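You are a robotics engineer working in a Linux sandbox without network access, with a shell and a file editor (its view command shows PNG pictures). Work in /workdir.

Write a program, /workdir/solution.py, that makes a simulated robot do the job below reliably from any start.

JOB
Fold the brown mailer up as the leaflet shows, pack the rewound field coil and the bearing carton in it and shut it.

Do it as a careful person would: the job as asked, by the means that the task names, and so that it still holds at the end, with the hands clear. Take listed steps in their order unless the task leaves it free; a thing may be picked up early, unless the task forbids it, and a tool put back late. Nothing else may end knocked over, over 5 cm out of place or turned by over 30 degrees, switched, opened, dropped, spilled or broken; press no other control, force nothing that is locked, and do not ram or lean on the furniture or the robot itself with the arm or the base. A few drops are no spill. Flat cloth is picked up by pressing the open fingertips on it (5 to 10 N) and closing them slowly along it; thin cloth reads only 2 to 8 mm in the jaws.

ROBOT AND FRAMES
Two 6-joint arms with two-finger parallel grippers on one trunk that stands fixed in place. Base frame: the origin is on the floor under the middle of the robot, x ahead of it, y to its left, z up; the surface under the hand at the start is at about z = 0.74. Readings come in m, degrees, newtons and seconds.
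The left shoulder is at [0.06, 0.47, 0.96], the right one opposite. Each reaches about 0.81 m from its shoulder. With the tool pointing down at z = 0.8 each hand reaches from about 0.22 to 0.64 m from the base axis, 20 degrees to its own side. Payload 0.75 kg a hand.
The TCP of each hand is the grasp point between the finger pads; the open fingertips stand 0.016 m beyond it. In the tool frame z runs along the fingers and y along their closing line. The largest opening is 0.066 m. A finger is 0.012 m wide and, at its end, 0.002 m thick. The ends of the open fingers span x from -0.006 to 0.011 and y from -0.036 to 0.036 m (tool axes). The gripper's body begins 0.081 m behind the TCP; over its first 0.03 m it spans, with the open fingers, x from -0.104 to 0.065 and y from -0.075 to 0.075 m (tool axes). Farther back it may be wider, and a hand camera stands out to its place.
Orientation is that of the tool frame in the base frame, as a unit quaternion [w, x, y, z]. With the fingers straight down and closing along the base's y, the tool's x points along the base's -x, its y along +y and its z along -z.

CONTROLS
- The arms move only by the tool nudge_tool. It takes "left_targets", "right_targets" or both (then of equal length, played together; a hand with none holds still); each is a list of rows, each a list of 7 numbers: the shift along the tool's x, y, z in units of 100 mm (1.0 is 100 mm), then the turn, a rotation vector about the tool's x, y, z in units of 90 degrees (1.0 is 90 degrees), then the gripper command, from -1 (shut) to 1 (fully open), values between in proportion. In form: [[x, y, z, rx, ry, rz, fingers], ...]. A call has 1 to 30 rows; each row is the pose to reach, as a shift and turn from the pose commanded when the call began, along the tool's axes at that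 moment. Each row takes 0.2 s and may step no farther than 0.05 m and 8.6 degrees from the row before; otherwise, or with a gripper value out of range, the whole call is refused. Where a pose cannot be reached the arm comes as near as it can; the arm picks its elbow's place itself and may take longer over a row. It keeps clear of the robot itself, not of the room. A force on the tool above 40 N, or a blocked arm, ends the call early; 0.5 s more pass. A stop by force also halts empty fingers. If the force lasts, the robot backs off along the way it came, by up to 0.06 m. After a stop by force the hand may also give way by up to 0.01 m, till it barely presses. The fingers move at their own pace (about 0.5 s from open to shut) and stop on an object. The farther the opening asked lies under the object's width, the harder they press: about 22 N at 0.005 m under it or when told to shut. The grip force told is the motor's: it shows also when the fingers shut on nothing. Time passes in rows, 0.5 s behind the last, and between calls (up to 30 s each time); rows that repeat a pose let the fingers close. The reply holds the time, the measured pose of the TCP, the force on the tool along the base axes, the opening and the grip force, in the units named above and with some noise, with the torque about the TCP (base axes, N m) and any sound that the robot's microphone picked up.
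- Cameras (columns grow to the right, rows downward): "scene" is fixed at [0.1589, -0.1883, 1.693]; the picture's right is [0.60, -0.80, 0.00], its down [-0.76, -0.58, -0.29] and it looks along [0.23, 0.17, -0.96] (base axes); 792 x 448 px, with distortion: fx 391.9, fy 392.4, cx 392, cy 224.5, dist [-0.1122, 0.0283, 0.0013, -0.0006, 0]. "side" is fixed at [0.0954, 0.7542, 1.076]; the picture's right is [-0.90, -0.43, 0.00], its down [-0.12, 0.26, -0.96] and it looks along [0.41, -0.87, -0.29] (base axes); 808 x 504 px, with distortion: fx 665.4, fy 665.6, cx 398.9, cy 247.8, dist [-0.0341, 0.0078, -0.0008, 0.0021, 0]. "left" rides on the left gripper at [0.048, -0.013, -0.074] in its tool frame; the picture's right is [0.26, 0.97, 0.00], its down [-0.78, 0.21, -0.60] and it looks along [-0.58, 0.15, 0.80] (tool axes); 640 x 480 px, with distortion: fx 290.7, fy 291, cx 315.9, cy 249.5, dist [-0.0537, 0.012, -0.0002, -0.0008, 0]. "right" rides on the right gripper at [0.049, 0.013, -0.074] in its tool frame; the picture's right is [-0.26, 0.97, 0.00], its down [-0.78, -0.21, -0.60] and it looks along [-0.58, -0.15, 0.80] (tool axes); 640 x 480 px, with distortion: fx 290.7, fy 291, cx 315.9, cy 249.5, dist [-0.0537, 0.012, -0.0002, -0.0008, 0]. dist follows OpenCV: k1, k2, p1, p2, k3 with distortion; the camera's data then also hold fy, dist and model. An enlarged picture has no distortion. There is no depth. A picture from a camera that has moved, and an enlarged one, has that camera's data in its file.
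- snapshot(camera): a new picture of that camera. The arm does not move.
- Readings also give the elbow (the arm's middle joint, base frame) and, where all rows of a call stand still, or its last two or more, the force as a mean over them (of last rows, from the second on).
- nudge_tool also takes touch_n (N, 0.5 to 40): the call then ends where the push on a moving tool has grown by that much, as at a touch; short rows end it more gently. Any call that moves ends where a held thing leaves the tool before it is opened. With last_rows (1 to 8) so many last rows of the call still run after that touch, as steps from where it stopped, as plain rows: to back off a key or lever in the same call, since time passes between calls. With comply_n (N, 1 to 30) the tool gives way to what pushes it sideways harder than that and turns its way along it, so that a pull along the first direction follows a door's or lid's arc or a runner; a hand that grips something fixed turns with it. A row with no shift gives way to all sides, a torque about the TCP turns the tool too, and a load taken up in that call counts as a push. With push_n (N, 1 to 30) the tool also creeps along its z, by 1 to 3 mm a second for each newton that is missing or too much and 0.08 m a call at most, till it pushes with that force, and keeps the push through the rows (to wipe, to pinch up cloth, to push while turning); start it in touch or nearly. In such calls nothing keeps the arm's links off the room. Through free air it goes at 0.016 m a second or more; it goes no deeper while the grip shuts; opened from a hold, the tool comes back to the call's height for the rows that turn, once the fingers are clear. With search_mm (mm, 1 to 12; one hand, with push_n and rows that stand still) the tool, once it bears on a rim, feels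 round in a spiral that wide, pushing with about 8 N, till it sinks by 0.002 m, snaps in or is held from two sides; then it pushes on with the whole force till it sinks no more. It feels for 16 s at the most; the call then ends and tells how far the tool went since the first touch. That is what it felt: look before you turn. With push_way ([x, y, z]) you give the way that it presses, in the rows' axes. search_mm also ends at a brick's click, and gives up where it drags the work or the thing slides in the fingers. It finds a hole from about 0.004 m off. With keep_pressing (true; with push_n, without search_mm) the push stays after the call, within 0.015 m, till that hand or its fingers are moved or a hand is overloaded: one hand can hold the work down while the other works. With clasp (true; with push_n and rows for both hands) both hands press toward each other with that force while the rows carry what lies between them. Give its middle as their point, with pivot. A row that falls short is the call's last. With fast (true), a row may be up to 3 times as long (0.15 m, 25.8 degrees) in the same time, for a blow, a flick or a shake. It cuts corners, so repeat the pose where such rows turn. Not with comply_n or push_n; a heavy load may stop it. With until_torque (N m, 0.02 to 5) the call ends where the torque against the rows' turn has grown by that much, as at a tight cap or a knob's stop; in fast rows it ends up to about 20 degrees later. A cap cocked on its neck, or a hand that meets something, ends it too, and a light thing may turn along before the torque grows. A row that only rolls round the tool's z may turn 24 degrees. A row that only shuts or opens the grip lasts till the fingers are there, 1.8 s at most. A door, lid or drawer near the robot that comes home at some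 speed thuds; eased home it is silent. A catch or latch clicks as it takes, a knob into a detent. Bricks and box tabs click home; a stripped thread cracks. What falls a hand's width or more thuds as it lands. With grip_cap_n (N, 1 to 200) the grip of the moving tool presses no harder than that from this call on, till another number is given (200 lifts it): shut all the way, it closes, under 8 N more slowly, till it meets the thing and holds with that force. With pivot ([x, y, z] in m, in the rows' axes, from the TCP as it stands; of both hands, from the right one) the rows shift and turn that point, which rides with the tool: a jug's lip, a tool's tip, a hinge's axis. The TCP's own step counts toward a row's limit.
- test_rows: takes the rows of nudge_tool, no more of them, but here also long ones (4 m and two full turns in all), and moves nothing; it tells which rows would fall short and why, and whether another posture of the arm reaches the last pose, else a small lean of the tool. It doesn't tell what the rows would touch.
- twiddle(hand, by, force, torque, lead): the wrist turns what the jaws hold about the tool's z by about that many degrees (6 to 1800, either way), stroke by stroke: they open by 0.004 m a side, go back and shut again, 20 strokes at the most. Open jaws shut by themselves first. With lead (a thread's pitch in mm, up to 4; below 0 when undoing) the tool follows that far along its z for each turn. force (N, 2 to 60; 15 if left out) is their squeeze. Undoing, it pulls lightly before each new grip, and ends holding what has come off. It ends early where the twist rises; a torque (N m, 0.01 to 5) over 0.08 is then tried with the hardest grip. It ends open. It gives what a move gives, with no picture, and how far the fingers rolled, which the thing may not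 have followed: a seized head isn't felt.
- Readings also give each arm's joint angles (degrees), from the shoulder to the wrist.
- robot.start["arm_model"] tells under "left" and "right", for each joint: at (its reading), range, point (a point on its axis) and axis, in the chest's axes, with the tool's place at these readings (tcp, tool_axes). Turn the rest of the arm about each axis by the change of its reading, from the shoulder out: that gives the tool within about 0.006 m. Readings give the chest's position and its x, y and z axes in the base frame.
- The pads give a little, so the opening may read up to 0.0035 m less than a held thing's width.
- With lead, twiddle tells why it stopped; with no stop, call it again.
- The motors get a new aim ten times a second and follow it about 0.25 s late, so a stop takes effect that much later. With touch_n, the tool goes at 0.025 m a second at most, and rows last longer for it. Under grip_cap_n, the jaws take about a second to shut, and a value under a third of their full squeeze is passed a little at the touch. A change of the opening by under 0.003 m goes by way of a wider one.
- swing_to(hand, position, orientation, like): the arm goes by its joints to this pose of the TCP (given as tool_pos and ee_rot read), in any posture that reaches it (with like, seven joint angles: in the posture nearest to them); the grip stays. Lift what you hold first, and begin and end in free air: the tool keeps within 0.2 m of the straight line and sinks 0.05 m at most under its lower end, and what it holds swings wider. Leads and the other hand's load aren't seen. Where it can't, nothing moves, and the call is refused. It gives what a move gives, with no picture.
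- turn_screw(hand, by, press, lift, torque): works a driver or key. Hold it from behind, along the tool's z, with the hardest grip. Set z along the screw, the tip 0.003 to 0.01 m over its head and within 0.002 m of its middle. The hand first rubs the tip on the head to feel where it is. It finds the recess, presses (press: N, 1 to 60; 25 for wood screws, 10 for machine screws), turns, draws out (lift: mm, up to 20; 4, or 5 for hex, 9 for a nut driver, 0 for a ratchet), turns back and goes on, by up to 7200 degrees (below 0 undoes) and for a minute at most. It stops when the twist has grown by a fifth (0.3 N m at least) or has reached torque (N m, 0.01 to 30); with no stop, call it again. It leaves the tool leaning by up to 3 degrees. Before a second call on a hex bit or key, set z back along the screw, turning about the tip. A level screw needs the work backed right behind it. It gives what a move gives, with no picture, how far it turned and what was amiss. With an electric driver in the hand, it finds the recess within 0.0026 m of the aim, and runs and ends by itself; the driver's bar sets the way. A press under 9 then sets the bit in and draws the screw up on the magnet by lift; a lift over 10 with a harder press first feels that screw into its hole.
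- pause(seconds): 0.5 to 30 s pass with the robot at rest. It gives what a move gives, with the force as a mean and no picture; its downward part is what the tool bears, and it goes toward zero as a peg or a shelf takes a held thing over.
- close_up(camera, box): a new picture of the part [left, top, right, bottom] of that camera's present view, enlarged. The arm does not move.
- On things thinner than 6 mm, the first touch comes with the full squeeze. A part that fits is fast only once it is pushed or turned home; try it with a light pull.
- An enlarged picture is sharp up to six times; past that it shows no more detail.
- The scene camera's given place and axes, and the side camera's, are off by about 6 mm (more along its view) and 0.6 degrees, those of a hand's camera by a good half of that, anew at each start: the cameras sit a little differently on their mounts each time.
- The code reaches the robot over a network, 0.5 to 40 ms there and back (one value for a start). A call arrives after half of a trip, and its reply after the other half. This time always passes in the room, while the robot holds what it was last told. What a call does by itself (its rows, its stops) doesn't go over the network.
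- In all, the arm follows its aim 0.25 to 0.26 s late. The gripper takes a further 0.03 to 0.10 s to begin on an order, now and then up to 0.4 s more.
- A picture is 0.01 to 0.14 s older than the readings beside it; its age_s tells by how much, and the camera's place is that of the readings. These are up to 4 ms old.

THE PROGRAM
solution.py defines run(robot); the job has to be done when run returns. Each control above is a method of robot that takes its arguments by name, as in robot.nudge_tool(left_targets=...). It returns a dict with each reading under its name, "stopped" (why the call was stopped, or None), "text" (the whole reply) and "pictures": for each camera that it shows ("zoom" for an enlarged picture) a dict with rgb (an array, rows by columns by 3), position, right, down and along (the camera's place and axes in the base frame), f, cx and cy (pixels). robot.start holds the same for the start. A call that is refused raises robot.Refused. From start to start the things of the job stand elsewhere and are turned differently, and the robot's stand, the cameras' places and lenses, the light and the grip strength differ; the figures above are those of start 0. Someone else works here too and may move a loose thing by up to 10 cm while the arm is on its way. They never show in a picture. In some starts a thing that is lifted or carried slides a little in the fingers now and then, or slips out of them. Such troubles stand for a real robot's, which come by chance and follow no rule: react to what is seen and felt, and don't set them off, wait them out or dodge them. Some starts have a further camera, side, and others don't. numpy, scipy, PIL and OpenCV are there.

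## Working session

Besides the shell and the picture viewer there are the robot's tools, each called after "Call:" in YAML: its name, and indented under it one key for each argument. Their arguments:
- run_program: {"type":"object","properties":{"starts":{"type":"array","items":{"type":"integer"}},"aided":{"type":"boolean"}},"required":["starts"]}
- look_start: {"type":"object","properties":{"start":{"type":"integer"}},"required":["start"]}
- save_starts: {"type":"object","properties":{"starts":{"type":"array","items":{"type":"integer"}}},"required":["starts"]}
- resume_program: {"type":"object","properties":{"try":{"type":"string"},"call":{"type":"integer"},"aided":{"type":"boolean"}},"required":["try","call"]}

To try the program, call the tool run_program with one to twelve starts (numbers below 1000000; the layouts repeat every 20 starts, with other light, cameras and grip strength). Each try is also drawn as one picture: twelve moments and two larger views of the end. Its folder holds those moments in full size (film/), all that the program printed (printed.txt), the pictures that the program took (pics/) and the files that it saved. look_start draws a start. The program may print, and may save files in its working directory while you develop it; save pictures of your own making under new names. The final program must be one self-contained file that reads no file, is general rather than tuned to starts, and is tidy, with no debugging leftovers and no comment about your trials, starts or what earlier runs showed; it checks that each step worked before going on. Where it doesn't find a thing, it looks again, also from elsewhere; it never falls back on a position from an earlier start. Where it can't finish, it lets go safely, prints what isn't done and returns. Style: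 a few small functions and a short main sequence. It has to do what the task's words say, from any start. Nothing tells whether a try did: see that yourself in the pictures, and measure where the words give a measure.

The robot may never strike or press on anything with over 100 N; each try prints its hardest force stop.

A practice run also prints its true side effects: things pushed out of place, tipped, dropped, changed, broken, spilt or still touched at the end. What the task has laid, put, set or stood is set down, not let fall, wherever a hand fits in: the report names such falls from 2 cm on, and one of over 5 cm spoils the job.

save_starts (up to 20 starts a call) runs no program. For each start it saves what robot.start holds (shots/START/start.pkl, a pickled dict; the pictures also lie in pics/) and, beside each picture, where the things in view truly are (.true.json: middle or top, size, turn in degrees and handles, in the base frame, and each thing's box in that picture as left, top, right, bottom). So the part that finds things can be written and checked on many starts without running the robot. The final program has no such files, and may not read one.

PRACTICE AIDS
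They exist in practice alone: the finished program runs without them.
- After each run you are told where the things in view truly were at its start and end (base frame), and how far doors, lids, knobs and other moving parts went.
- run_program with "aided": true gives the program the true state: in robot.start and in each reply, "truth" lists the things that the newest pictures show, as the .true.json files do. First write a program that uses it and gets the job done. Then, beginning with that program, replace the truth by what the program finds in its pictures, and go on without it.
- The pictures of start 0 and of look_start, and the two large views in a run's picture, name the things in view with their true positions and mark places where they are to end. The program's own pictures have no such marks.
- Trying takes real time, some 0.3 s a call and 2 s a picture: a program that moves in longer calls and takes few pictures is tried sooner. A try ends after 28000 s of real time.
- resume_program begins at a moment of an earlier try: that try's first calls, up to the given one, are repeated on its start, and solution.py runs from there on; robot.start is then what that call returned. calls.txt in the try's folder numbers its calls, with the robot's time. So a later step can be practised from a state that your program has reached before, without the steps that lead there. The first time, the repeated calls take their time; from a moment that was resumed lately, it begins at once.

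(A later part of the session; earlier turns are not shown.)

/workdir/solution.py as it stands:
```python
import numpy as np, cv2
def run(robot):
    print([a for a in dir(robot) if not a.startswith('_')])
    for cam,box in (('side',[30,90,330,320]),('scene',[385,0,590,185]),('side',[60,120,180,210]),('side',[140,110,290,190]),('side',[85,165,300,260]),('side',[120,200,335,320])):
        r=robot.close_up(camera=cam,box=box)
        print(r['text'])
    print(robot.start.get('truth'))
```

```bash
cd /workdir; ls -R runs; cat runs/002_start0/calls.txt; head -c 1500 runs/002_start0/printed.txt; python3 -c "
import cv2,glob
for f in sorted(glob.glob('runs/002_start0/pics/*.png')): print(f,cv2.imread(f).shape)"
```

```text
runs:
002_start0

runs/002_start0:
calls.txt
film
film.png
pics
printed.txt
solution.py

runs/002_start0/film:
00_0s.png
01_0s.png
02_0s.png
03_0s.png
04_0s.png
05_0s.png
06_0s.png
07_0s.png
08_0s.png
09_0s.png
10_0s.png
11_0s.png

runs/002_start0/pics:
000_left.json
000_left.png
000_right.json
000_right.png
000_scene.json
000_scene.png
000_side.json
000_side.png
001_zoom.json
001_zoom.png
002_zoom.json
002_zoom.png
003_zoom.json
003_zoom.png
004_zoom.json
004_zoom.png
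005_zoom.json
005_zoom.png
006_zoom.json
006_zoom.png
1 0.1 s close_up
2 0.2 s close_up
3 0.2 s close_up
4 0.2 s close_up
5 0.3 s close_up
6 0.3 s close_up
['Refused', 'start']
2.17 times; it has an f, cx and cy of its own
2.23 times; it has an f, cx and cy of its own
5.56 times; it has an f, cx and cy of its own
5.31 times; it has an f, cx and cy of its own
3.70 times; it has an f, cx and cy of its own
3.72 times; it has an f, cx and cy of its own
[{'name': 'brown mailer', 'centre': [0.349, 0.038, 0.741], 'size': [0.186, 0.113, 0.003], 'yaw': -70.0, 'tilt': 0, 'foot_top_z': [0.74, 0.743]}, {'name': 'rewound field coil', 'centre': [0.471, -0.202, 0.748], 'size': [0.062, 0.046, 0.017], 'yaw': -18.0, 'tilt': 0, 'foot_top_z': [0.74, 0.757]}, {'name': 'brown mailer inside', 'top': [0.353, 0.039, 0.743], 'size': [0.142, 0.086], 'yaw': -70.0}, {'name': 'bearing carton', 'centre': [0.356, -0.248, 0.748], 'size': [0.05, 0.05, 0.017], 'yaw': -115.0, 'tilt': 0, 'foot_top_z': [0.74, 0.757]}, {'name': 'brown mailer right inner wall', 'centre': [0.417, -0.144, 0.741], 'handles': [[0.425, -0.166, 0.741]], 'moves': 'turns', 'axis': [-0.94, -0.35, 0.0], 'pivot': [0.406, -0.115, 0.741], 'now': 0.0, 'shut_open': [90.0, 0.0]}, {'name': 'brown mailer right wall top', 'centre': [0.405, -0.112, 0.741], 'moves': 'turns', 'axis': [-0.94, -0.35, 0.0], 'pivot': [0.403, -0.109, 0.741], 'now': 0.0, 'shut_open': [90.0, 0.0]}, {'name': 'brown mailer right front ear', 'centre': [0.308, -0.1, 0.741], 'handles': [[0.318, -0.117, 0.741]], 'moves': 'turns', 'axis': [-0.94, -0.35, 0.0], 'pivot': [0.297, -0.077, 0.741], 'now': -0.0, 'shut_open': [90.0, 0.0]}, {'namruns/002_start0/pics/000_left.png (480, 640, 3)
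runs/002_start0/pics/000_right.png (480, 640, 3)
runs/002_start0/pics/000_scene.png (448, 792, 3)
runs/002_start0/pics/000_side.png (504, 808, 3)
runs/002_start0/pics/001_zoom.png (507, 808, 3)
runs/002_start0/pics/002_zoom.png (447, 792, 3)
runs/002_start0/pics/003_zoom.png (507, 808, 3)
runs/002_start0/pics/004_zoom.png (507, 808, 3)
runs/002_start0/pics/005_zoom.png (507, 808, 3)
runs/002_start0/pics/006_zoom.png (507, 808, 3)
```

```bash
cd /workdir; python3 -c "
import cv2,numpy as np
ims=[cv2.imread(f'runs/002_start0/pics/00{i}_zoom.png') for i in (3,4,5,6)]
cv2.imwrite('tmp/a.png',np.vstack([np.hstack(ims[:2]),np.hstack(ims[2:])]))"
```

```text
(no output)
```

View /workdir/tmp/a.png

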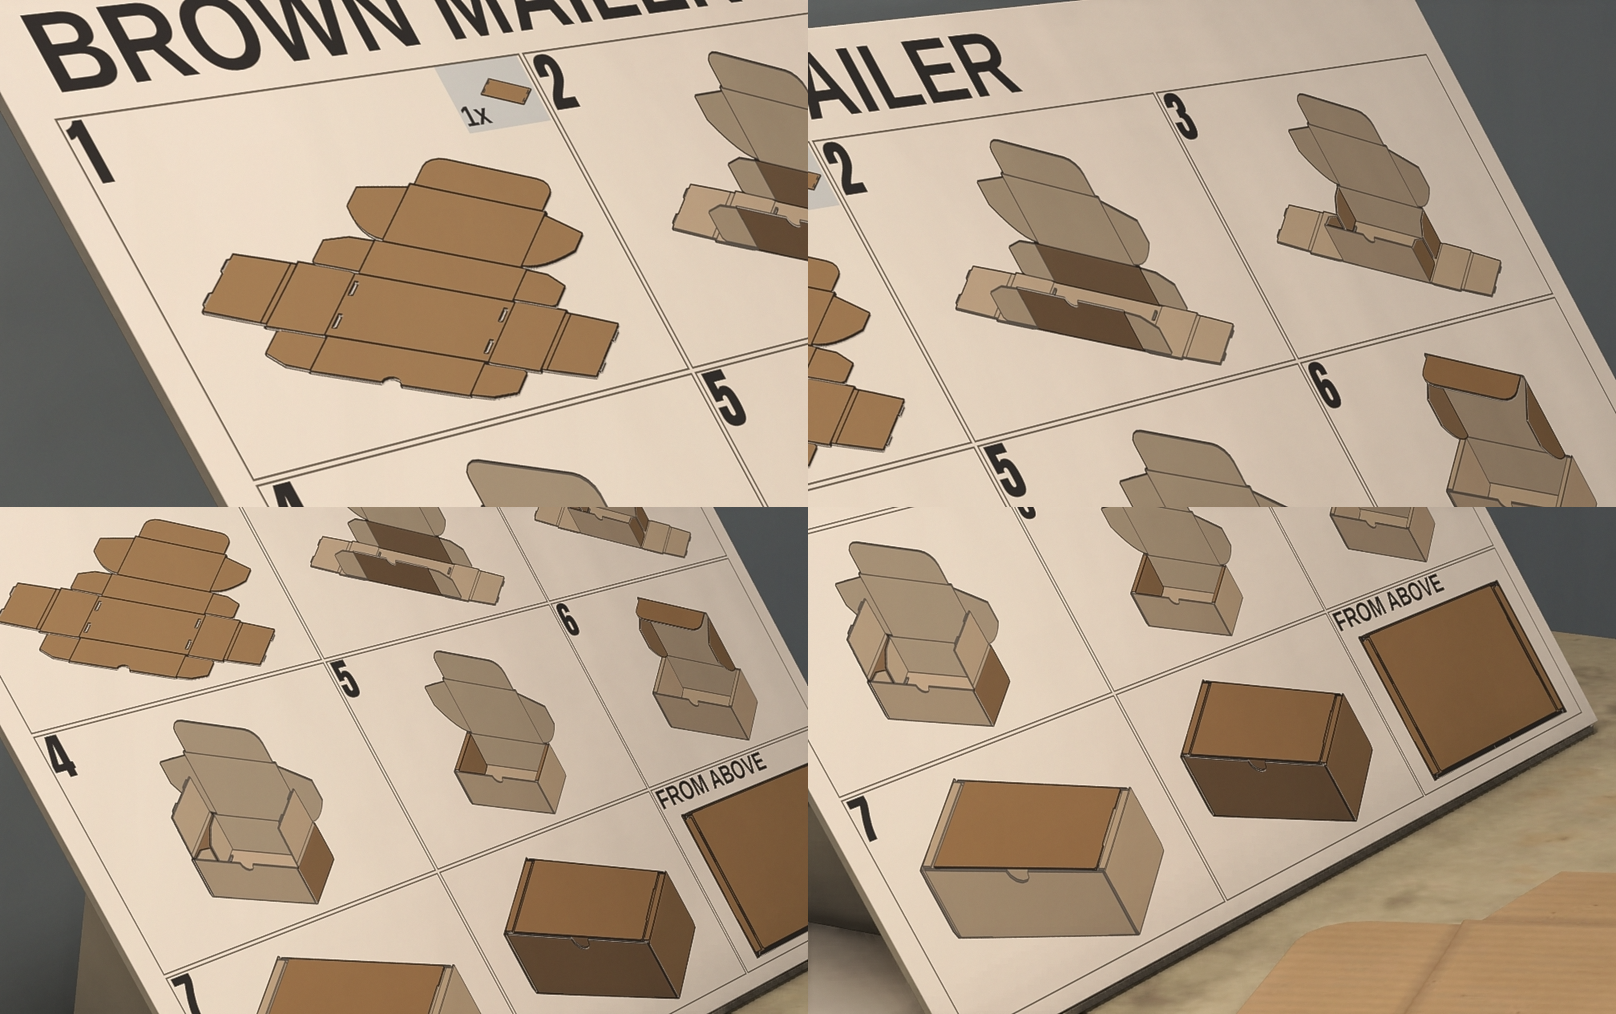

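View /workdir/runs/002_start0/pics/002_zoom.png

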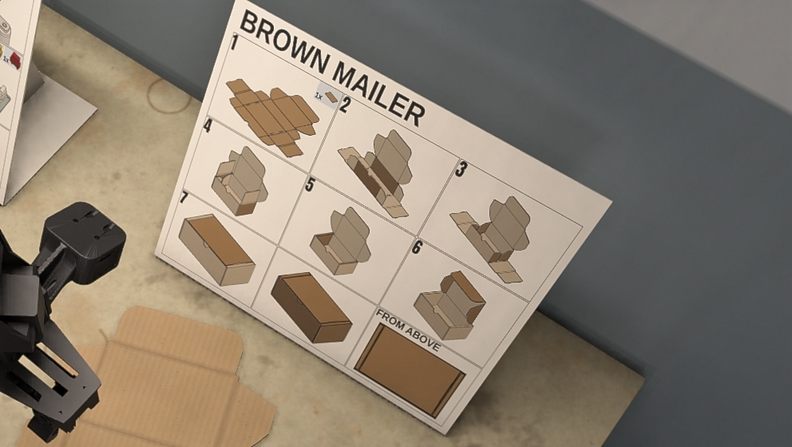

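```bash
cd /workdir; cat > tmp/geo.py <<'E'
import json,pickle,glob,numpy as np,collections
acc=collections.defaultdict(lambda:collections.defaultdict(list))
for i in range(20):
    T={}
    for f in glob.glob(f'shots/{i}/pics/*.true.json'):
        for t in json.load(open(f))['things']: T[t['name']]=t
    m=T['brown mailer']; c=np.array(m['centre'])
    d=np.array(T['brown mailer left inner wall']['centre'])-np.array(T['brown mailer right inner wall']['centre'])
    a=np.arctan2(d[1],d[0])-np.pi/2
    R=np.array([[np.cos(a),np.sin(a),0],[-np.sin(a),np.cos(a),0],[0,0,1]])
    for n,t in T.items():
        if not n.startswith('brown'): continue
        for k in ('centre','pivot','top'):
            if k in t: acc[n][k].append(R@(np.array(t[k])-c)*1000)
        if 'handles' in t: acc[n]['h'].append(R@(np.array(t['handles'][0])-c)*1000)
        if 'axis' in t: acc[n]['axis'].append(R@np.array(t['axis']))
        if 'shut_open' in t: acc[n]['so'].append(t['shut_open'])
for n in sorted(acc): print(n,{k:np.round(np.mean(v,0),2).tolist() for k,v in acc[n].items()})
E
python3 tmp/geo.py; python3 -c "
import pkgutil; print([m.name for m in pkgutil.iter_modules() if 'site-packages' in str(m.module_finder) or 'dist-packages' in str(m.module_finder)])"; which gcc g++ cc clang
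```

```text
['OpenGL', 'PIL', 'absl', 'etils', 'fsspec', 'glfw', 'importlib_resources', 'mujoco', 'numpy', 'scipy', 'typing_extensions', 'zipp']Traceback (most recent call last):
  File "/workdir/tmp/geo.py", line 8, in <module>
    d=np.array(T['brown mailer left inner wall']['centre'])-np.array(T['brown mailer right inner wall']['centre'])
               ~^^^^^^^^^^^^^^^^^^^^^^^^^^^^^^^^
KeyError: 'brown mailer left inner wall'
which: no gcc in (/usr/local/sbin:/usr/local/bin:/usr/sbin:/usr/bin:/sbin:/bin)
which: no g++ in (/usr/local/sbin:/usr/local/bin:/usr/sbin:/usr/bin:/sbin:/bin)
which: no cc in (/usr/local/sbin:/usr/local/bin:/usr/sbin:/usr/bin:/sbin:/bin)
which: no clang in (/usr/local/sbin:/usr/local/bin:/usr/sbin:/usr/bin:/sbin:/bin)
```

```bash
cd /workdir; python3 - <<'E'
import re
s=open('tmp/geo.py').read()
s=s.replace("""    d=np.array(T['brown mailer left inner wall']['centre'])-np.array(T['brown mailer right inner wall']['centre'])
    a=np.arctan2(d[1],d[0])-np.pi/2
""","""    a=np.radians(m['yaw']+90)
    if 'brown mailer left inner wall' in T and 'brown mailer right inner wall' in T:
        d=np.array(T['brown mailer left inner wall']['centre'])-np.array(T['brown mailer right inner wall']['centre'])
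        a=np.arctan2(d[1],d[0])-np.pi/2
""")
open('tmp/geo.py','w').write(s)
E
python3 tmp/geo.py; python3 -c "
import mujoco; print(mujoco.__version__)"
```

```text
brown mailer {'centre': [0.0, 0.0, 0.0]}
brown mailer back wall {'centre': [88.23, -0.13, 0.0], 'pivot': [56.4, -0.13, 0.0], 'axis': [-0.0, -1.0, 0.0], 'so': [90.0, 0.0]}
brown mailer front wall {'centre': [-87.79, 0.15, 0.0], 'pivot': [-56.55, 0.08, 0.0], 'axis': [0.0, 1.0, 0.0], 'so': [90.0, 0.0]}
brown mailer inside {'top': [4.02, -0.06, 2.0]}
brown mailer left back ear {'centre': [86.73, 114.99, 0.0], 'pivot': [88.84, 89.92, 0.0], 'h': [82.88, 134.23, 0.0], 'axis': [1.0, -0.0, 0.0], 'so': [90.0, 0.0]}
brown mailer left front ear {'centre': [-86.51, 114.96, 0.0], 'pivot': [-88.62, 89.92, 0.0], 'h': [-82.62, 134.41, 0.0], 'axis': [1.0, -0.0, 0.0], 'so': [90.0, 0.0]}
brown mailer left inner wall {'centre': [0.02, 194.07, 0.0], 'pivot': [0.1, 163.11, 0.0], 'h': [0.05, 217.3, 0.0], 'axis': [1.0, -0.0, 0.0], 'so': [90.0, 0.0]}
brown mailer left lid wing {'centre': [174.61, 105.13, 0.0], 'pivot': [172.82, 81.77, 0.0], 'h': [186.38, 127.87, 0.0], 'axis': [1.0, -0.0, 0.0], 'so': [90.0, 0.0]}
brown mailer left outer wall {'centre': [0.06, 124.93, 0.0], 'pivot': [0.19, 93.27, 0.0], 'axis': [1.0, -0.0, 0.0], 'so': [90.0, 0.0]}
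brown mailer left wall top {'centre': [0.14, 159.93, 0.0], 'pivot': [-0.04, 156.22, 0.0], 'axis': [1.0, -0.0, 0.0], 'so': [90.0, 0.0]}
brown mailer lid {'centre': [174.45, -0.46, 0.0], 'pivot': [119.46, -0.25, 0.0], 'axis': [-0.0, -1.0, 0.0], 'so': [90.0, 0.0]}
brown mailer right back ear {'centre': [86.58, -114.96, 0.0], 'pivot': [88.7, -90.02, 0.0], 'h': [82.56, -134.48, 0.0], 'axis': [-1.0, 0.0, 0.0], 'so': [90.0, 0.0]}
brown mailer right front ear {'centre': [-86.64, -115.02, 0.0], 'pivot': [-88.86, -89.9, 0.0], 'h': [-82.72, -134.36, 0.0], 'axis': [-1.0, 0.0, 0.0], 'so': [90.0, 0.0]}
brown mailer right inner wall {'centre': [-0.18, -194.05, 0.0], 'pivot': [-0.06, -162.96, 0.0], 'h': [-0.14, -217.39, 0.0], 'axis': [-1.0, 0.0, 0.0], 'so': [90.0, 0.0]}
brown mailer right lid wing {'centre': [174.96, -105.33, 0.2], 'pivot': [172.82, -82.13, 0.2], 'h': [186.4, -128.19, 0.2], 'axis': [-1.0, 0.0, 0.0], 'so': [90.0, 0.0]}
brown mailer right outer wall {'centre': [0.03, -125.04, 0.0], 'pivot': [-0.04, -93.33, 0.0], 'axis': [-1.0, 0.0, 0.0], 'so': [90.0, 0.0]}
brown mailer right wall top {'centre': [-0.02, -159.75, 0.0], 'pivot': [-0.16, -156.44, 0.0], 'axis': [-1.0, 0.0, 0.0], 'so': [90.0, 0.0]}
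brown mailer tuck flap {'centre': [256.45, -1.76, 0.0], 'pivot': [228.57, -1.04, 0.0], 'h': [277.33, -1.5, 0.0], 'axis': [-0.01, -1.0, 0.0], 'so': [90.0, 0.0]}
3.10.0
```

```bash
cd /workdir; cat > lib0.py <<'E'
import numpy as np, cv2, pickle
from scipy.spatial.transform import Rotation as Rot
def quat(q): return Rot.from_quat([q[1],q[2],q[3],q[0]])
DOWN=Rot.from_matrix([[-1,0,0],[0,1,0],[0,0,-1]])
class Bot:
    def __init__(s,robot):
        s.r=robot; s.last=robot.start; s.cmd={}; s.g={'left':1,'right':1}; s.log=[]
        for h in ('left','right'): s.cmd[h]=s.pose(h)
    def pose(s,h): return np.array(s.last[h+'_tool_pos']),quat(s.last[h+'_ee_rot'])
    def go(s,goals,step=0.03,turn=7.0,hold=0,**kw):
        n=1
        for h,(p,R,g) in goals.items():
            p0,R0=s.cmd[h]
            n=max(n,int(np.ceil(np.linalg.norm(np.array(p)-p0)/step)),int(np.ceil(np.degrees((R0.inv()*R).magnitude())/turn)))
        paths={}
        for h,(p,R,g) in goals.items():
            p0,R0=s.cmd[h]; w=(R0.inv()*R).as_rotvec()
            paths[h]=[(p0+(np.array(p)-p0)*k/n,R0*Rot.from_rotvec(w*k/n),g) for k in list(range(1,n+1))+[n]*hold]
        return s.play(paths,**kw)
    def play(s,paths,**kw):
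        n=len(next(iter(paths.values())))
        for i in range(0,n,30):
            a={}
            for h,P in paths.items():
                p0,R0=s.cmd[h]
                a[h+'_targets']=[[*map(float,R0.inv().apply(p-p0)*10),*map(float,(R0.inv()*R).as_rotvec()/(np.pi/2)),float(g)] for p,R,g in P[i:i+30]]
                s.cmd[h]=P[i:i+30][-1][:2]; s.g[h]=P[i:i+30][-1][2]
            s.last=s.r.nudge_tool(**a,**kw)
            if s.last['stopped']: print('STOP',s.last['stopped']); break
        return s.last
E
cat lib0.py > solution.py; cat >> solution.py <<'E'
def run(robot):
    b=Bot(robot)
    r=b.go({'left':([0.3,0.35,1.05],DOWN,1),'right':([0.3,-0.4,1.05],DOWN,1)})
    print(r['text']); print(r.keys(), list(r['pictures']))
    for box in ([270,110,470,290],[270,170,350,260],[340,110,450,200],[330,200,460,290],[330,190,420,260]):
        robot.close_up(camera='scene',box=box)
    r=b.go({'left':([0.3,0.25,0.86],DOWN,1)})
    robot.snapshot(camera='side')
    r=b.go({'left':([0.3,0.25,0.86],DOWN,-1)},hold=3)
    print(r['text'])
    robot.snapshot(camera='side')
    r=b.go({'left':([0.3,0.25,0.86],Rot.from_euler('z',-65,degrees=True)*DOWN,-1)})
    robot.snapshot(camera='side')
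    r=b.go({'left':([0.3,0.25,0.86],Rot.from_euler('z',-65,degrees=True)*DOWN,1)},hold=3)
    robot.snapshot(camera='side')
    r=b.go({'left':([0.3,0.25,0.86],Rot.from_euler('z',25,degrees=True)*DOWN,1)},hold=3)
    robot.snapshot(camera='side')
    robot.snapshot(camera='left')
E
```

```text
(no output)
```

Call:
run_program:
  starts: [0]

```text
start 0: the program ran to its end; ended at 15 s after 17 calls; force stops 0; side effects: none; picture: runs/003_start0/film.png
truly, at the start (base frame, m): brown mailer middle [0.349, 0.038, 0.741], turned -70.0 degrees; rewound field coil middle [0.471, -0.202, 0.748], turned -18.0 degrees; brown mailer inside top [0.353, 0.039, 0.743], turned -70.0 degrees; bearing carton middle [0.356, -0.248, 0.748], turned -115.0 degrees; brown mailer right inner wall middle [0.417, -0.144, 0.741], turned to 0.0 degrees (shut 90.0, open 0.0); brown mailer right wall top middle [0.405, -0.112, 0.741], turned to 0.0 degrees (shut 90.0, open 0.0); brown mailer right front ear middle [0.308, -0.1, 0.741], turned to -0.0 degrees (shut 90.0, open 0.0); brown mailer right outer wall middle [0.393, -0.08, 0.741], turned to -0.0 degrees (shut 90.0, open 0.0); brown mailer left outer wall middle [0.306, 0.155, 0.741], turned to -0.0 degrees (shut 90.0, open 0.0); brown mailer left back ear middle [0.391, 0.176, 0.741], turned to 0.0 degrees (shut 90.0, open 0.0); brown mailer left wall top middle [0.294, 0.188, 0.741], turned to 0.0 degrees (shut 90.0, open 0.0); brown mailer back wall middle [0.432, 0.068, 0.741], turned to -0.0 degrees (shut 90.0, open 0.0); brown mailer left front ear middle [0.228, 0.115, 0.741], turned to -0.0 degrees (shut 90.0, open 0.0); brown mailer front wall middle [0.267, 0.007, 0.741], turned to 0.0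 degrees (shut 90.0, open 0.0); brown mailer left inner wall middle [0.282, 0.22, 0.741], turned to 0.0 degrees (shut 90.0, open 0.0); brown mailer right back ear middle [0.47, -0.04, 0.741], turned to 0.0 degrees (shut 90.0, open 0.0)
truly, at the end (base frame, m): brown mailer middle [0.349, 0.038, 0.741], turned -70.0 degrees; rewound field coil middle [0.471, -0.202, 0.748], turned -18.0 degrees; brown mailer inside top [0.353, 0.039, 0.743], turned -70.0 degrees; bearing carton middle [0.356, -0.248, 0.748], turned -115.0 degrees; brown mailer left inner wall middle [0.282, 0.22, 0.741], turned to 0.0 degrees (shut 90.0, open 0.0); brown mailer left wall top middle [0.294, 0.188, 0.741], turned to 0.0 degrees (shut 90.0, open 0.0); red link plug middle [0.31, 0.349, 0.762], turned -90.0 degrees; brown mailer left outer wall middle [0.306, 0.155, 0.741], turned to -0.0 degrees (shut 90.0, open 0.0); yellow pilot lamp middle [0.37, 0.351, 0.763], turned -90.0 degrees; brown mailer left back ear middle [0.391, 0.176, 0.741], turned to 0.0 degrees (shut 90.0, open 0.0); blue link plug middle [0.31, 0.395, 0.762], turned -90.0 degrees; red pilot lamp middle [0.37, 0.395, 0.763], turned -90.0 degrees; lamp block middle [0.34, 0.395, 0.747], turned -90.0 degrees; brown mailer left front ear middle [0.228, 0.115, 0.741], turned to -0.0 degrees (shut 90.0, open 0.0); brown mailer left lid wing middle [0.477, 0.197, 0.741], turned to 0.0 degrees (shut 90.0, open 0.0); yellow link plug middle [0.31, 0.441, 0.762], turned -90.0 degrees
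truly, parts that move: brown mailer right inner wall turns from 90 (shut) to 0 (open) degrees: 0 at the start, 0 to 0 on the way, 0 at the end; brown mailer right wall top turns from 90 (shut) to 0 (open) degrees: 0 at the start, 0 to 0 on the way, 0 at the end; brown mailer right front ear turns from 90 (shut) to 0 (open) degrees: -0 at the start, -0 to -0 on the way, -0 at the end; brown mailer right outer wall turns from 90 (shut) to 0 (open) degrees: -0 at the start, -0 to -0 on the way, -0 at the end; brown mailer left outer wall turns from 90 (shut) to 0 (open) degrees: -0 at the start, -0 to -0 on the way, -0 at the end; brown mailer left back ear turns from 90 (shut) to 0 (open) degrees: 0 at the start, 0 to 0 on the way, 0 at the end; brown mailer left wall top turns from 90 (shut) to 0 (open) degrees: 0 at the start, 0 to 0 on the way, 0 at the end; brown mailer back wall turns from 90 (shut) to 0 (open) degrees: -0 at the start, -0 to -0 on the way, -0 at the end
t: 2.5
left_tool_pos: [0.3014, 0.3498, 1.0487]
left_ee_rot: [-0.001, -0.002, 1.0, -0.004]
left_contact_force: [7.1, -4.1, 2.1]
left_torque: [0.03, -0.16, 0.05]
left_opening: 0.0658
left_grip_force: 0.0
left_joint angles: [26.2, -16.9, 0.0, 110.0, 0.4, 86.9, 26.4]
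left_elbow: [0.0325, 0.484, 1.2633]
right_tool_pos: [0.3011, -0.398, 1.0499]
right_ee_rot: [-0.002, -0.001, 1.0, 0.001]
right_contact_force: [5.8, 2.3, 2.1]
right_torque: [-0.07, -0.1, 0.0]
right_opening: 0.0661
right_grip_force: 0.0
right_joint angles: [16.5, -20.2, 0.0, 112.5, 0.2, 87.8, 16.4]
right_elbow: [0.0122, -0.4845, 1.2638]
left joints allow a turn about the tool's z of: [200.0, -150.0]
right joints allow a turn about the tool's z of: [150.0, -190.0]
chest position: [-0.0001, 0.0001, 0.9599]
chest axes: [[1.0, 0.0, 0.0], [0.0, 1.0, 0.0], [0.0, 0.0, 1.0]]
dict_keys(['stopped', 'text', 't', 'left_tool_pos', 'left_ee_rot', 'left_contact_force', 'left_torque', 'left_opening', 'left_grip_force', 'left_joint angles', 'left_elbow', 'right_tool_pos', 'right_ee_rot', 'right_contact_force', 'right_torque', 'right_opening', 'right_grip_force', 'right_joint angles', 'right_elbow', "left joints allow a turn about the tool's z of", "right joints allow a turn about the tool's z of", 'chest position', 'chest axes', 'pictures']) []
t: 6.6
left_tool_pos: [0.3019, 0.25, 0.8632]
left_ee_rot: [0.004, 0.001, 1.0, -0.006]
left_contact_force: [0.7, 0.0, 4.2]
left_mean force: [0.5, 0.17, 3.77]
left_torque: [0.22, 0.17, -0.05]
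left_opening: 0.0
left_grip_force: 16.4
left_joint angles: [42.1, 6.2, 0.0, 122.9, 0.4, 50.2, 41.7]
left_elbow: [0.1304, 0.4124, 1.2544]
right_tool_pos: [0.2998, -0.3986, 1.0497]
right_ee_rot: [-0.003, 0.0, 1.0, 0.002]
right_contact_force: [5.4, 1.2, 1.9]
right_mean force: [5.88, 2.44, 2.54]
right_torque: [-0.09, 0.05, -0.03]
right_opening: 0.0661
right_grip_force: 0.0
right_joint angles: [16.3, -20.4, 0.0, 112.8, 0.3, 87.8, 16.3]
right_elbow: [0.0132, -0.4838, 1.2644]
left joints allow a turn about the tool's z of: [210.0, -130.0]
chest position: [-0.0001, 0.0001, 0.9599]
chest axes: [[1.0, 0.0, 0.0], [0.0, 1.0, 0.0], [0.0, 0.0, 1.0]]
```

```bash
cd /workdir; ls runs/003_start0/pics runs/003_start0/film
```

```text
runs/003_start0/film:
00_0s.png
01_0s.png
02_7s.png
03_7s.png
04_7s.png
05_7s.png
06_15s.png
07_15s.png
08_15s.png
09_15s.png
10_15s.png
11_15s.png

runs/003_start0/pics:
000_left.json
000_left.png
000_right.json
000_right.png
000_scene.json
000_scene.png
000_side.json
000_side.png
002_zoom.json
002_zoom.png
003_zoom.json
003_zoom.png
004_zoom.json
004_zoom.png
005_zoom.json
005_zoom.png
006_zoom.json
006_zoom.png
008_side.json
008_side.png
011_side.json
011_side.png
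013_side.json
013_side.png
015_side.json
015_side.png
018_side.json
018_side.png
019_left.json
019_left.png
```

```bash
cd /workdir; cat > mont.py <<'E'
import sys,cv2,numpy as np
def mont(files,out,cols=2,w=800,crop=None,label=True):
    ims=[]
    for f in files:
        im=cv2.imread(f) if isinstance(f,str) else f
        if crop: im=im[crop[1]:crop[3],crop[0]:crop[2]]
        im=cv2.resize(im,(w,int(im.shape[0]*w/im.shape[1])),interpolation=cv2.INTER_AREA if w<im.shape[1] else cv2.INTER_CUBIC)
        if label and isinstance(f,str): cv2.putText(im,f.split('/')[-1][:-4],(4,16),0,0.55,(0,255,255),1,cv2.LINE_AA)
        ims.append(im)
    h=max(i.shape[0] for i in ims)
    ims=[np.pad(i,((0,h-i.shape[0]),(0,0),(0,0))) for i in ims]
    while len(ims)%cols: ims.append(ims[0]*0)
    cv2.imwrite(out,np.vstack([np.hstack(ims[k:k+cols]) for k in range(0,len(ims),cols)]))
if __name__=='__main__':
    mont(sys.argv[3:],'tmp/a.png',int(sys.argv[1]),int(sys.argv[2]))
E
python3 - <<'E'
import cv2,json,numpy as np
from mont import mont
# rectify zooms to the mailer frame
def rect(f,x0,x1,y0,y1,s):
    c=json.load(open(f+'.json')); im=cv2.imread(f+'.png')
    a=np.arctan2(0.22+0.144,0.282-0.417)-np.pi/2
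    u,v=np.meshgrid(np.arange(x1,x0,-1/s),np.arange(y1,y0,-1/s),indexing='ij')
    P=np.stack([0.3494+(u*np.cos(a)-v*np.sin(a))/1000,0.0378+(u*np.sin(a)+v*np.cos(a))/1000,0.743+0*u],-1)-c['position']
    z=P@c['along']; X=(P@c['right'])/z*c['f']+c['cx']; Y=(P@c['down'])/z*c.get('fy',c['f'])+c['cy']
    return cv2.remap(im,X.astype('f4'),Y.astype('f4'),cv2.INTER_CUBIC)
print(open('runs/003_start0/pics/002_zoom.json').read())
o=rect('runs/003_start0/pics/002_zoom',-140,300,-245,245,2.6)
for k in (3,4,5,6):
    r=rect(f'runs/003_start0/pics/00{k}_zoom',-140,300,-245,245,2.6)
    m=cv2.erode((r.sum(2)>0).astype('u1'),np.ones((7,7)))>0; o[m]=r[m]
cv2.imwrite('tmp/b.png',o)
mont([f'runs/003_start0/pics/{n}.png' for n in ('008_side','011_side','013_side','015_side','018_side','019_left')],'tmp/a.png',2,800)
E
```

```text
{"position": [0.1589, -0.1883, 1.693], "right": [0.6046, -0.7965, 0.0], "down": [-0.7634, -0.5795, -0.2852], "along": [0.2272, 0.1724, -0.9585], "f": 957.0, "cx": 451.2, "cy": 285.4, "age_s": 0.033}
```

View /workdir/tmp/b.png

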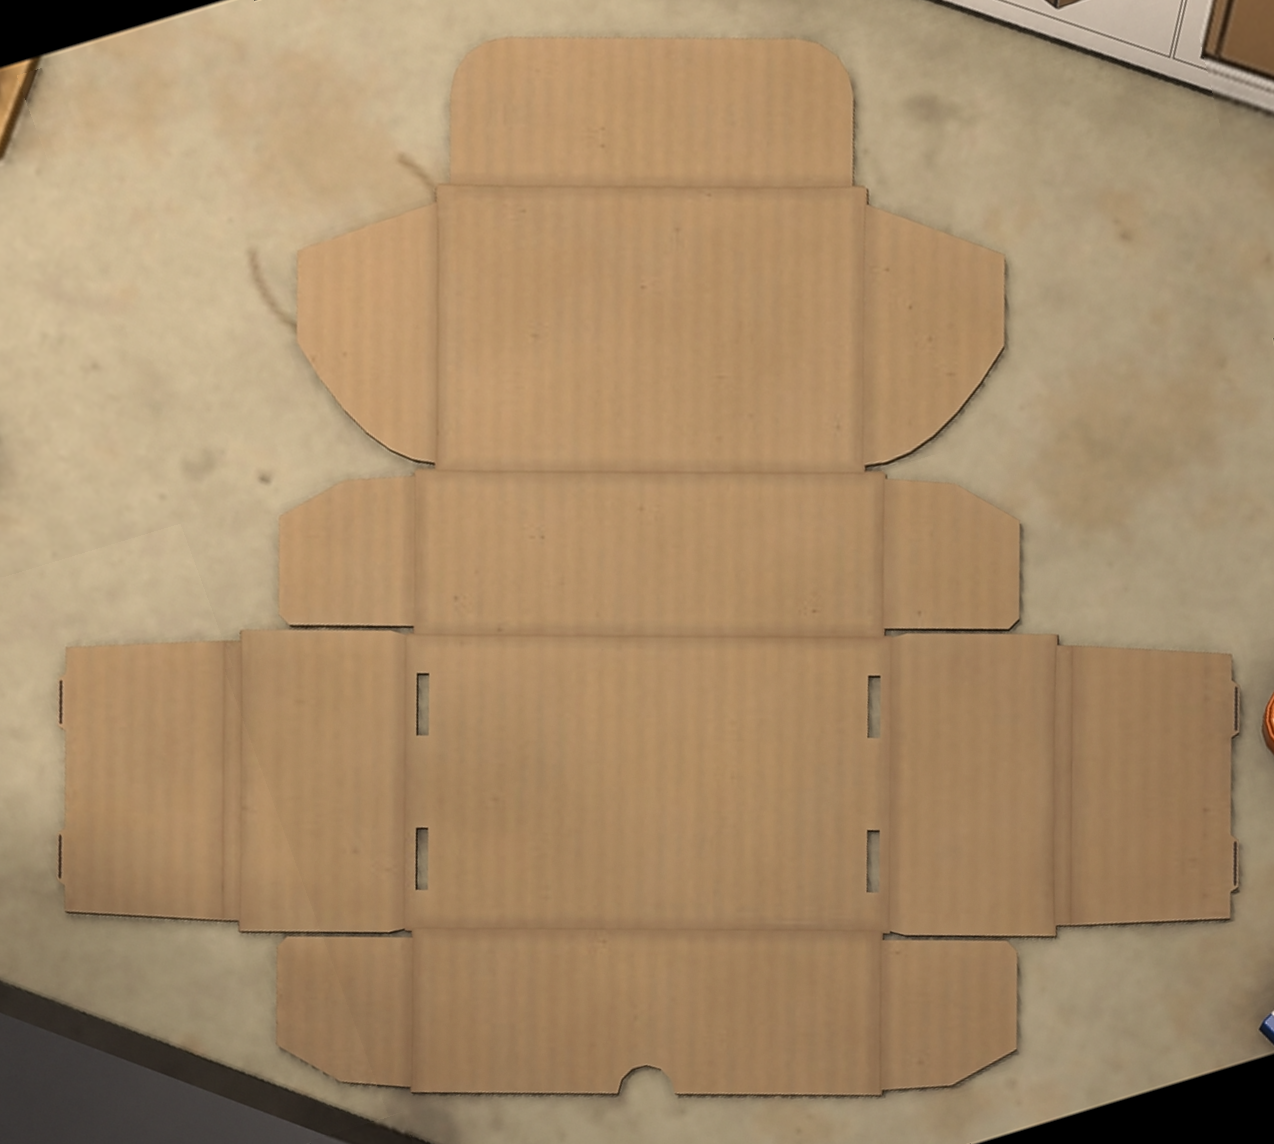

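View /workdir/tmp/a.png

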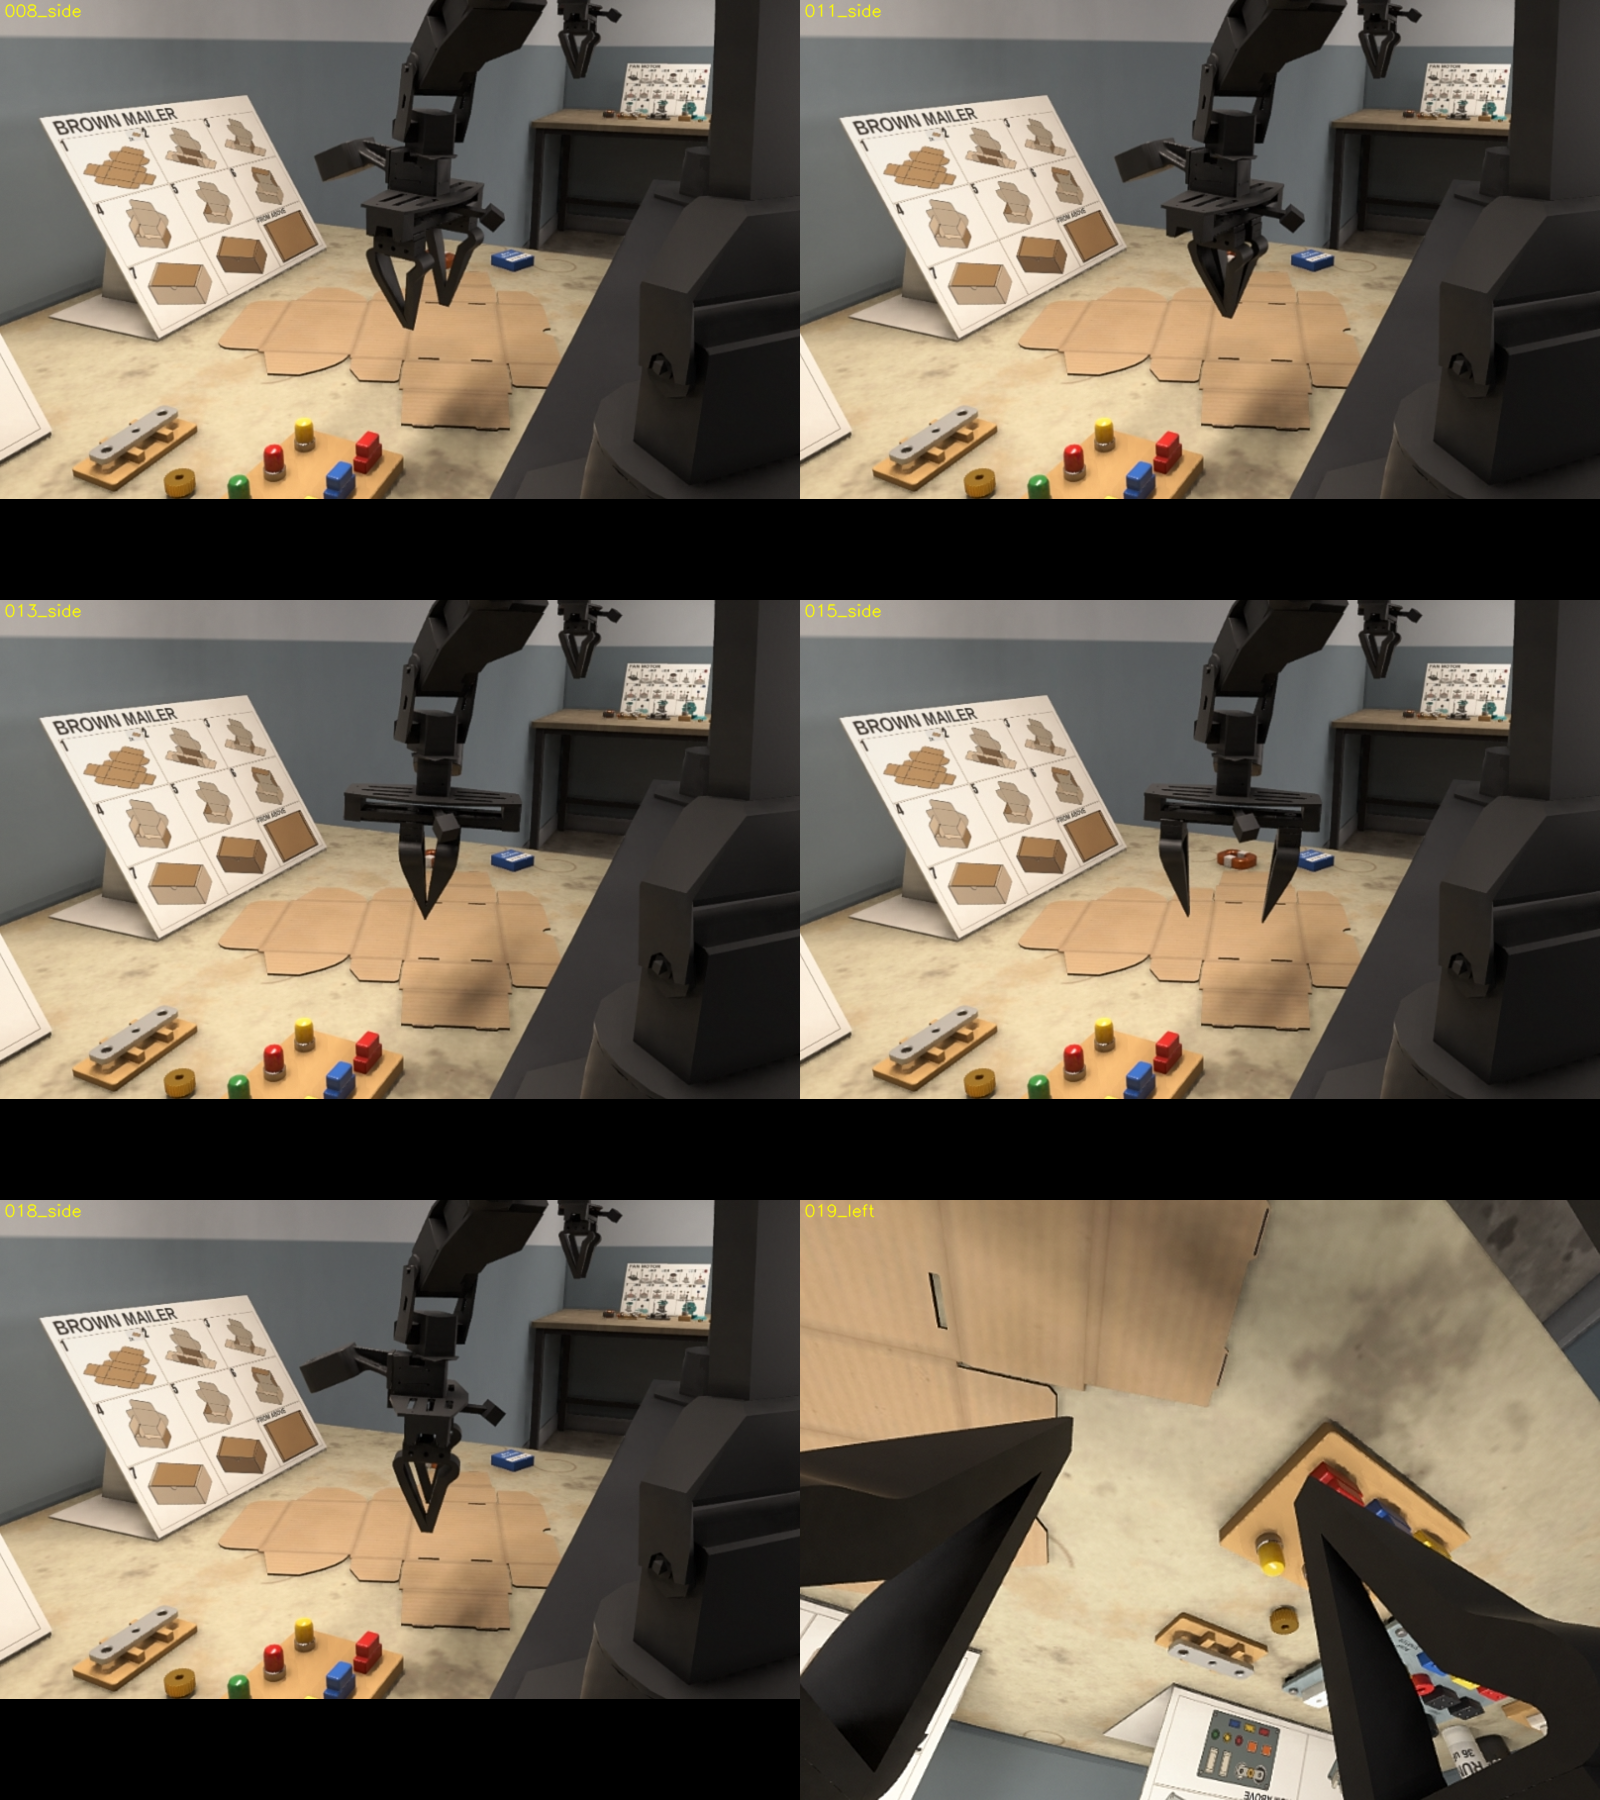

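```bash
cd /workdir; cat >> lib0.py <<'E'
def frame(z,y):
    z=np.array(z,float); z/=np.linalg.norm(z); y=np.array(y,float); y-=z*(y@z); y/=np.linalg.norm(y)
    return Rot.from_matrix(np.stack([np.cross(y,z),y,z],1))
def proj(c,P):
    P=np.array(P)-c['position']; z=P@c['along']
    return np.stack([P@c['right']/z*c['f']+c['cx'],P@c['down']/z*c['f']+c['cy']],-1)
def zoom(b,cam,P,r):
    c=b.r.start['pictures'][cam]; x,y=proj(c,P); k=r*c['f']/((np.array(P)-c['position'])@c['along'])
    H,W=c['rgb'].shape[:2]
    return b.r.close_up(camera=cam,box=[int(max(0,x-k*W/H)),int(max(0,y-k)),int(min(W,x+k*W/H)),int(min(H,y+k))])
def show(b,h,tag=''):
    r=b.last; p,R=b.pose(h)
    print(tag,'t',r['t'],'cmd',np.round(b.cmd[h][0]*1000,1),'err',np.round((p-b.cmd[h][0])*1000,1),'rot',np.round(np.degrees((R*b.cmd[h][1].inv()).as_rotvec()),1),'F',r[h+'_contact_force'],'op',r[h+'_opening'],r[h+'_grip_force'])
E
cat lib0.py > solution.py; cat >> solution.py <<'E'
def run(robot):
    import time
    b=Bot(robot)
    cp=robot.start['pictures']['side']['position']
    P=np.array([0.33,0.25,0.98]); d=P+[0,0,0.03]-cp; d/=np.linalg.norm(d)
    side=np.cross([0,0,1],d); up=np.cross(d,side)
    out=[]
    for R,g in ((frame(-up,side),0),(frame(-up,side),-1),(frame(-up,-d),-1)):
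        b.go({'left':(P,R,g)},hold=4)
        r=zoom(b,'side',P+[0,0,0.045],0.075); out.append(r)
        r=zoom(b,'side',P+[0,0,0.0],0.025); out.append(r)
        r=zoom(b,'side',P+[0,0,0.1],0.14); out.append(r)
    pickle.dump(out,open('fing.pkl','wb'))
    b.go({'left':([0.45,0.28,0.85],DOWN,-1),'right':([0.4,-0.25,0.95],DOWN,1)},hold=2)
    b.go({'left':([0.35,0.04,0.80],DOWN,-1)},hold=2)
    for z in (0.78,0.77,0.765,0.76,0.757,0.754,0.751,0.748,0.745,0.74,0.735,0.73,0.74,0.75,0.755,0.76,0.765,0.77):
        b.go({'left':([0.35,0.04,z],DOWN,-1)},hold=1); show(b,'left')
    for y in (0.041,0.042,0.043,0.044,0.046,0.05,0.049,0.048,0.047,0.046,0.044,0.04):
        b.go({'left':([0.35,y,0.77],DOWN,-1)},hold=1); show(b,'left')
    for k in range(3):
        b.last=robot.pause(seconds=1); show(b,'left')
E
```

```text
(no output)
```

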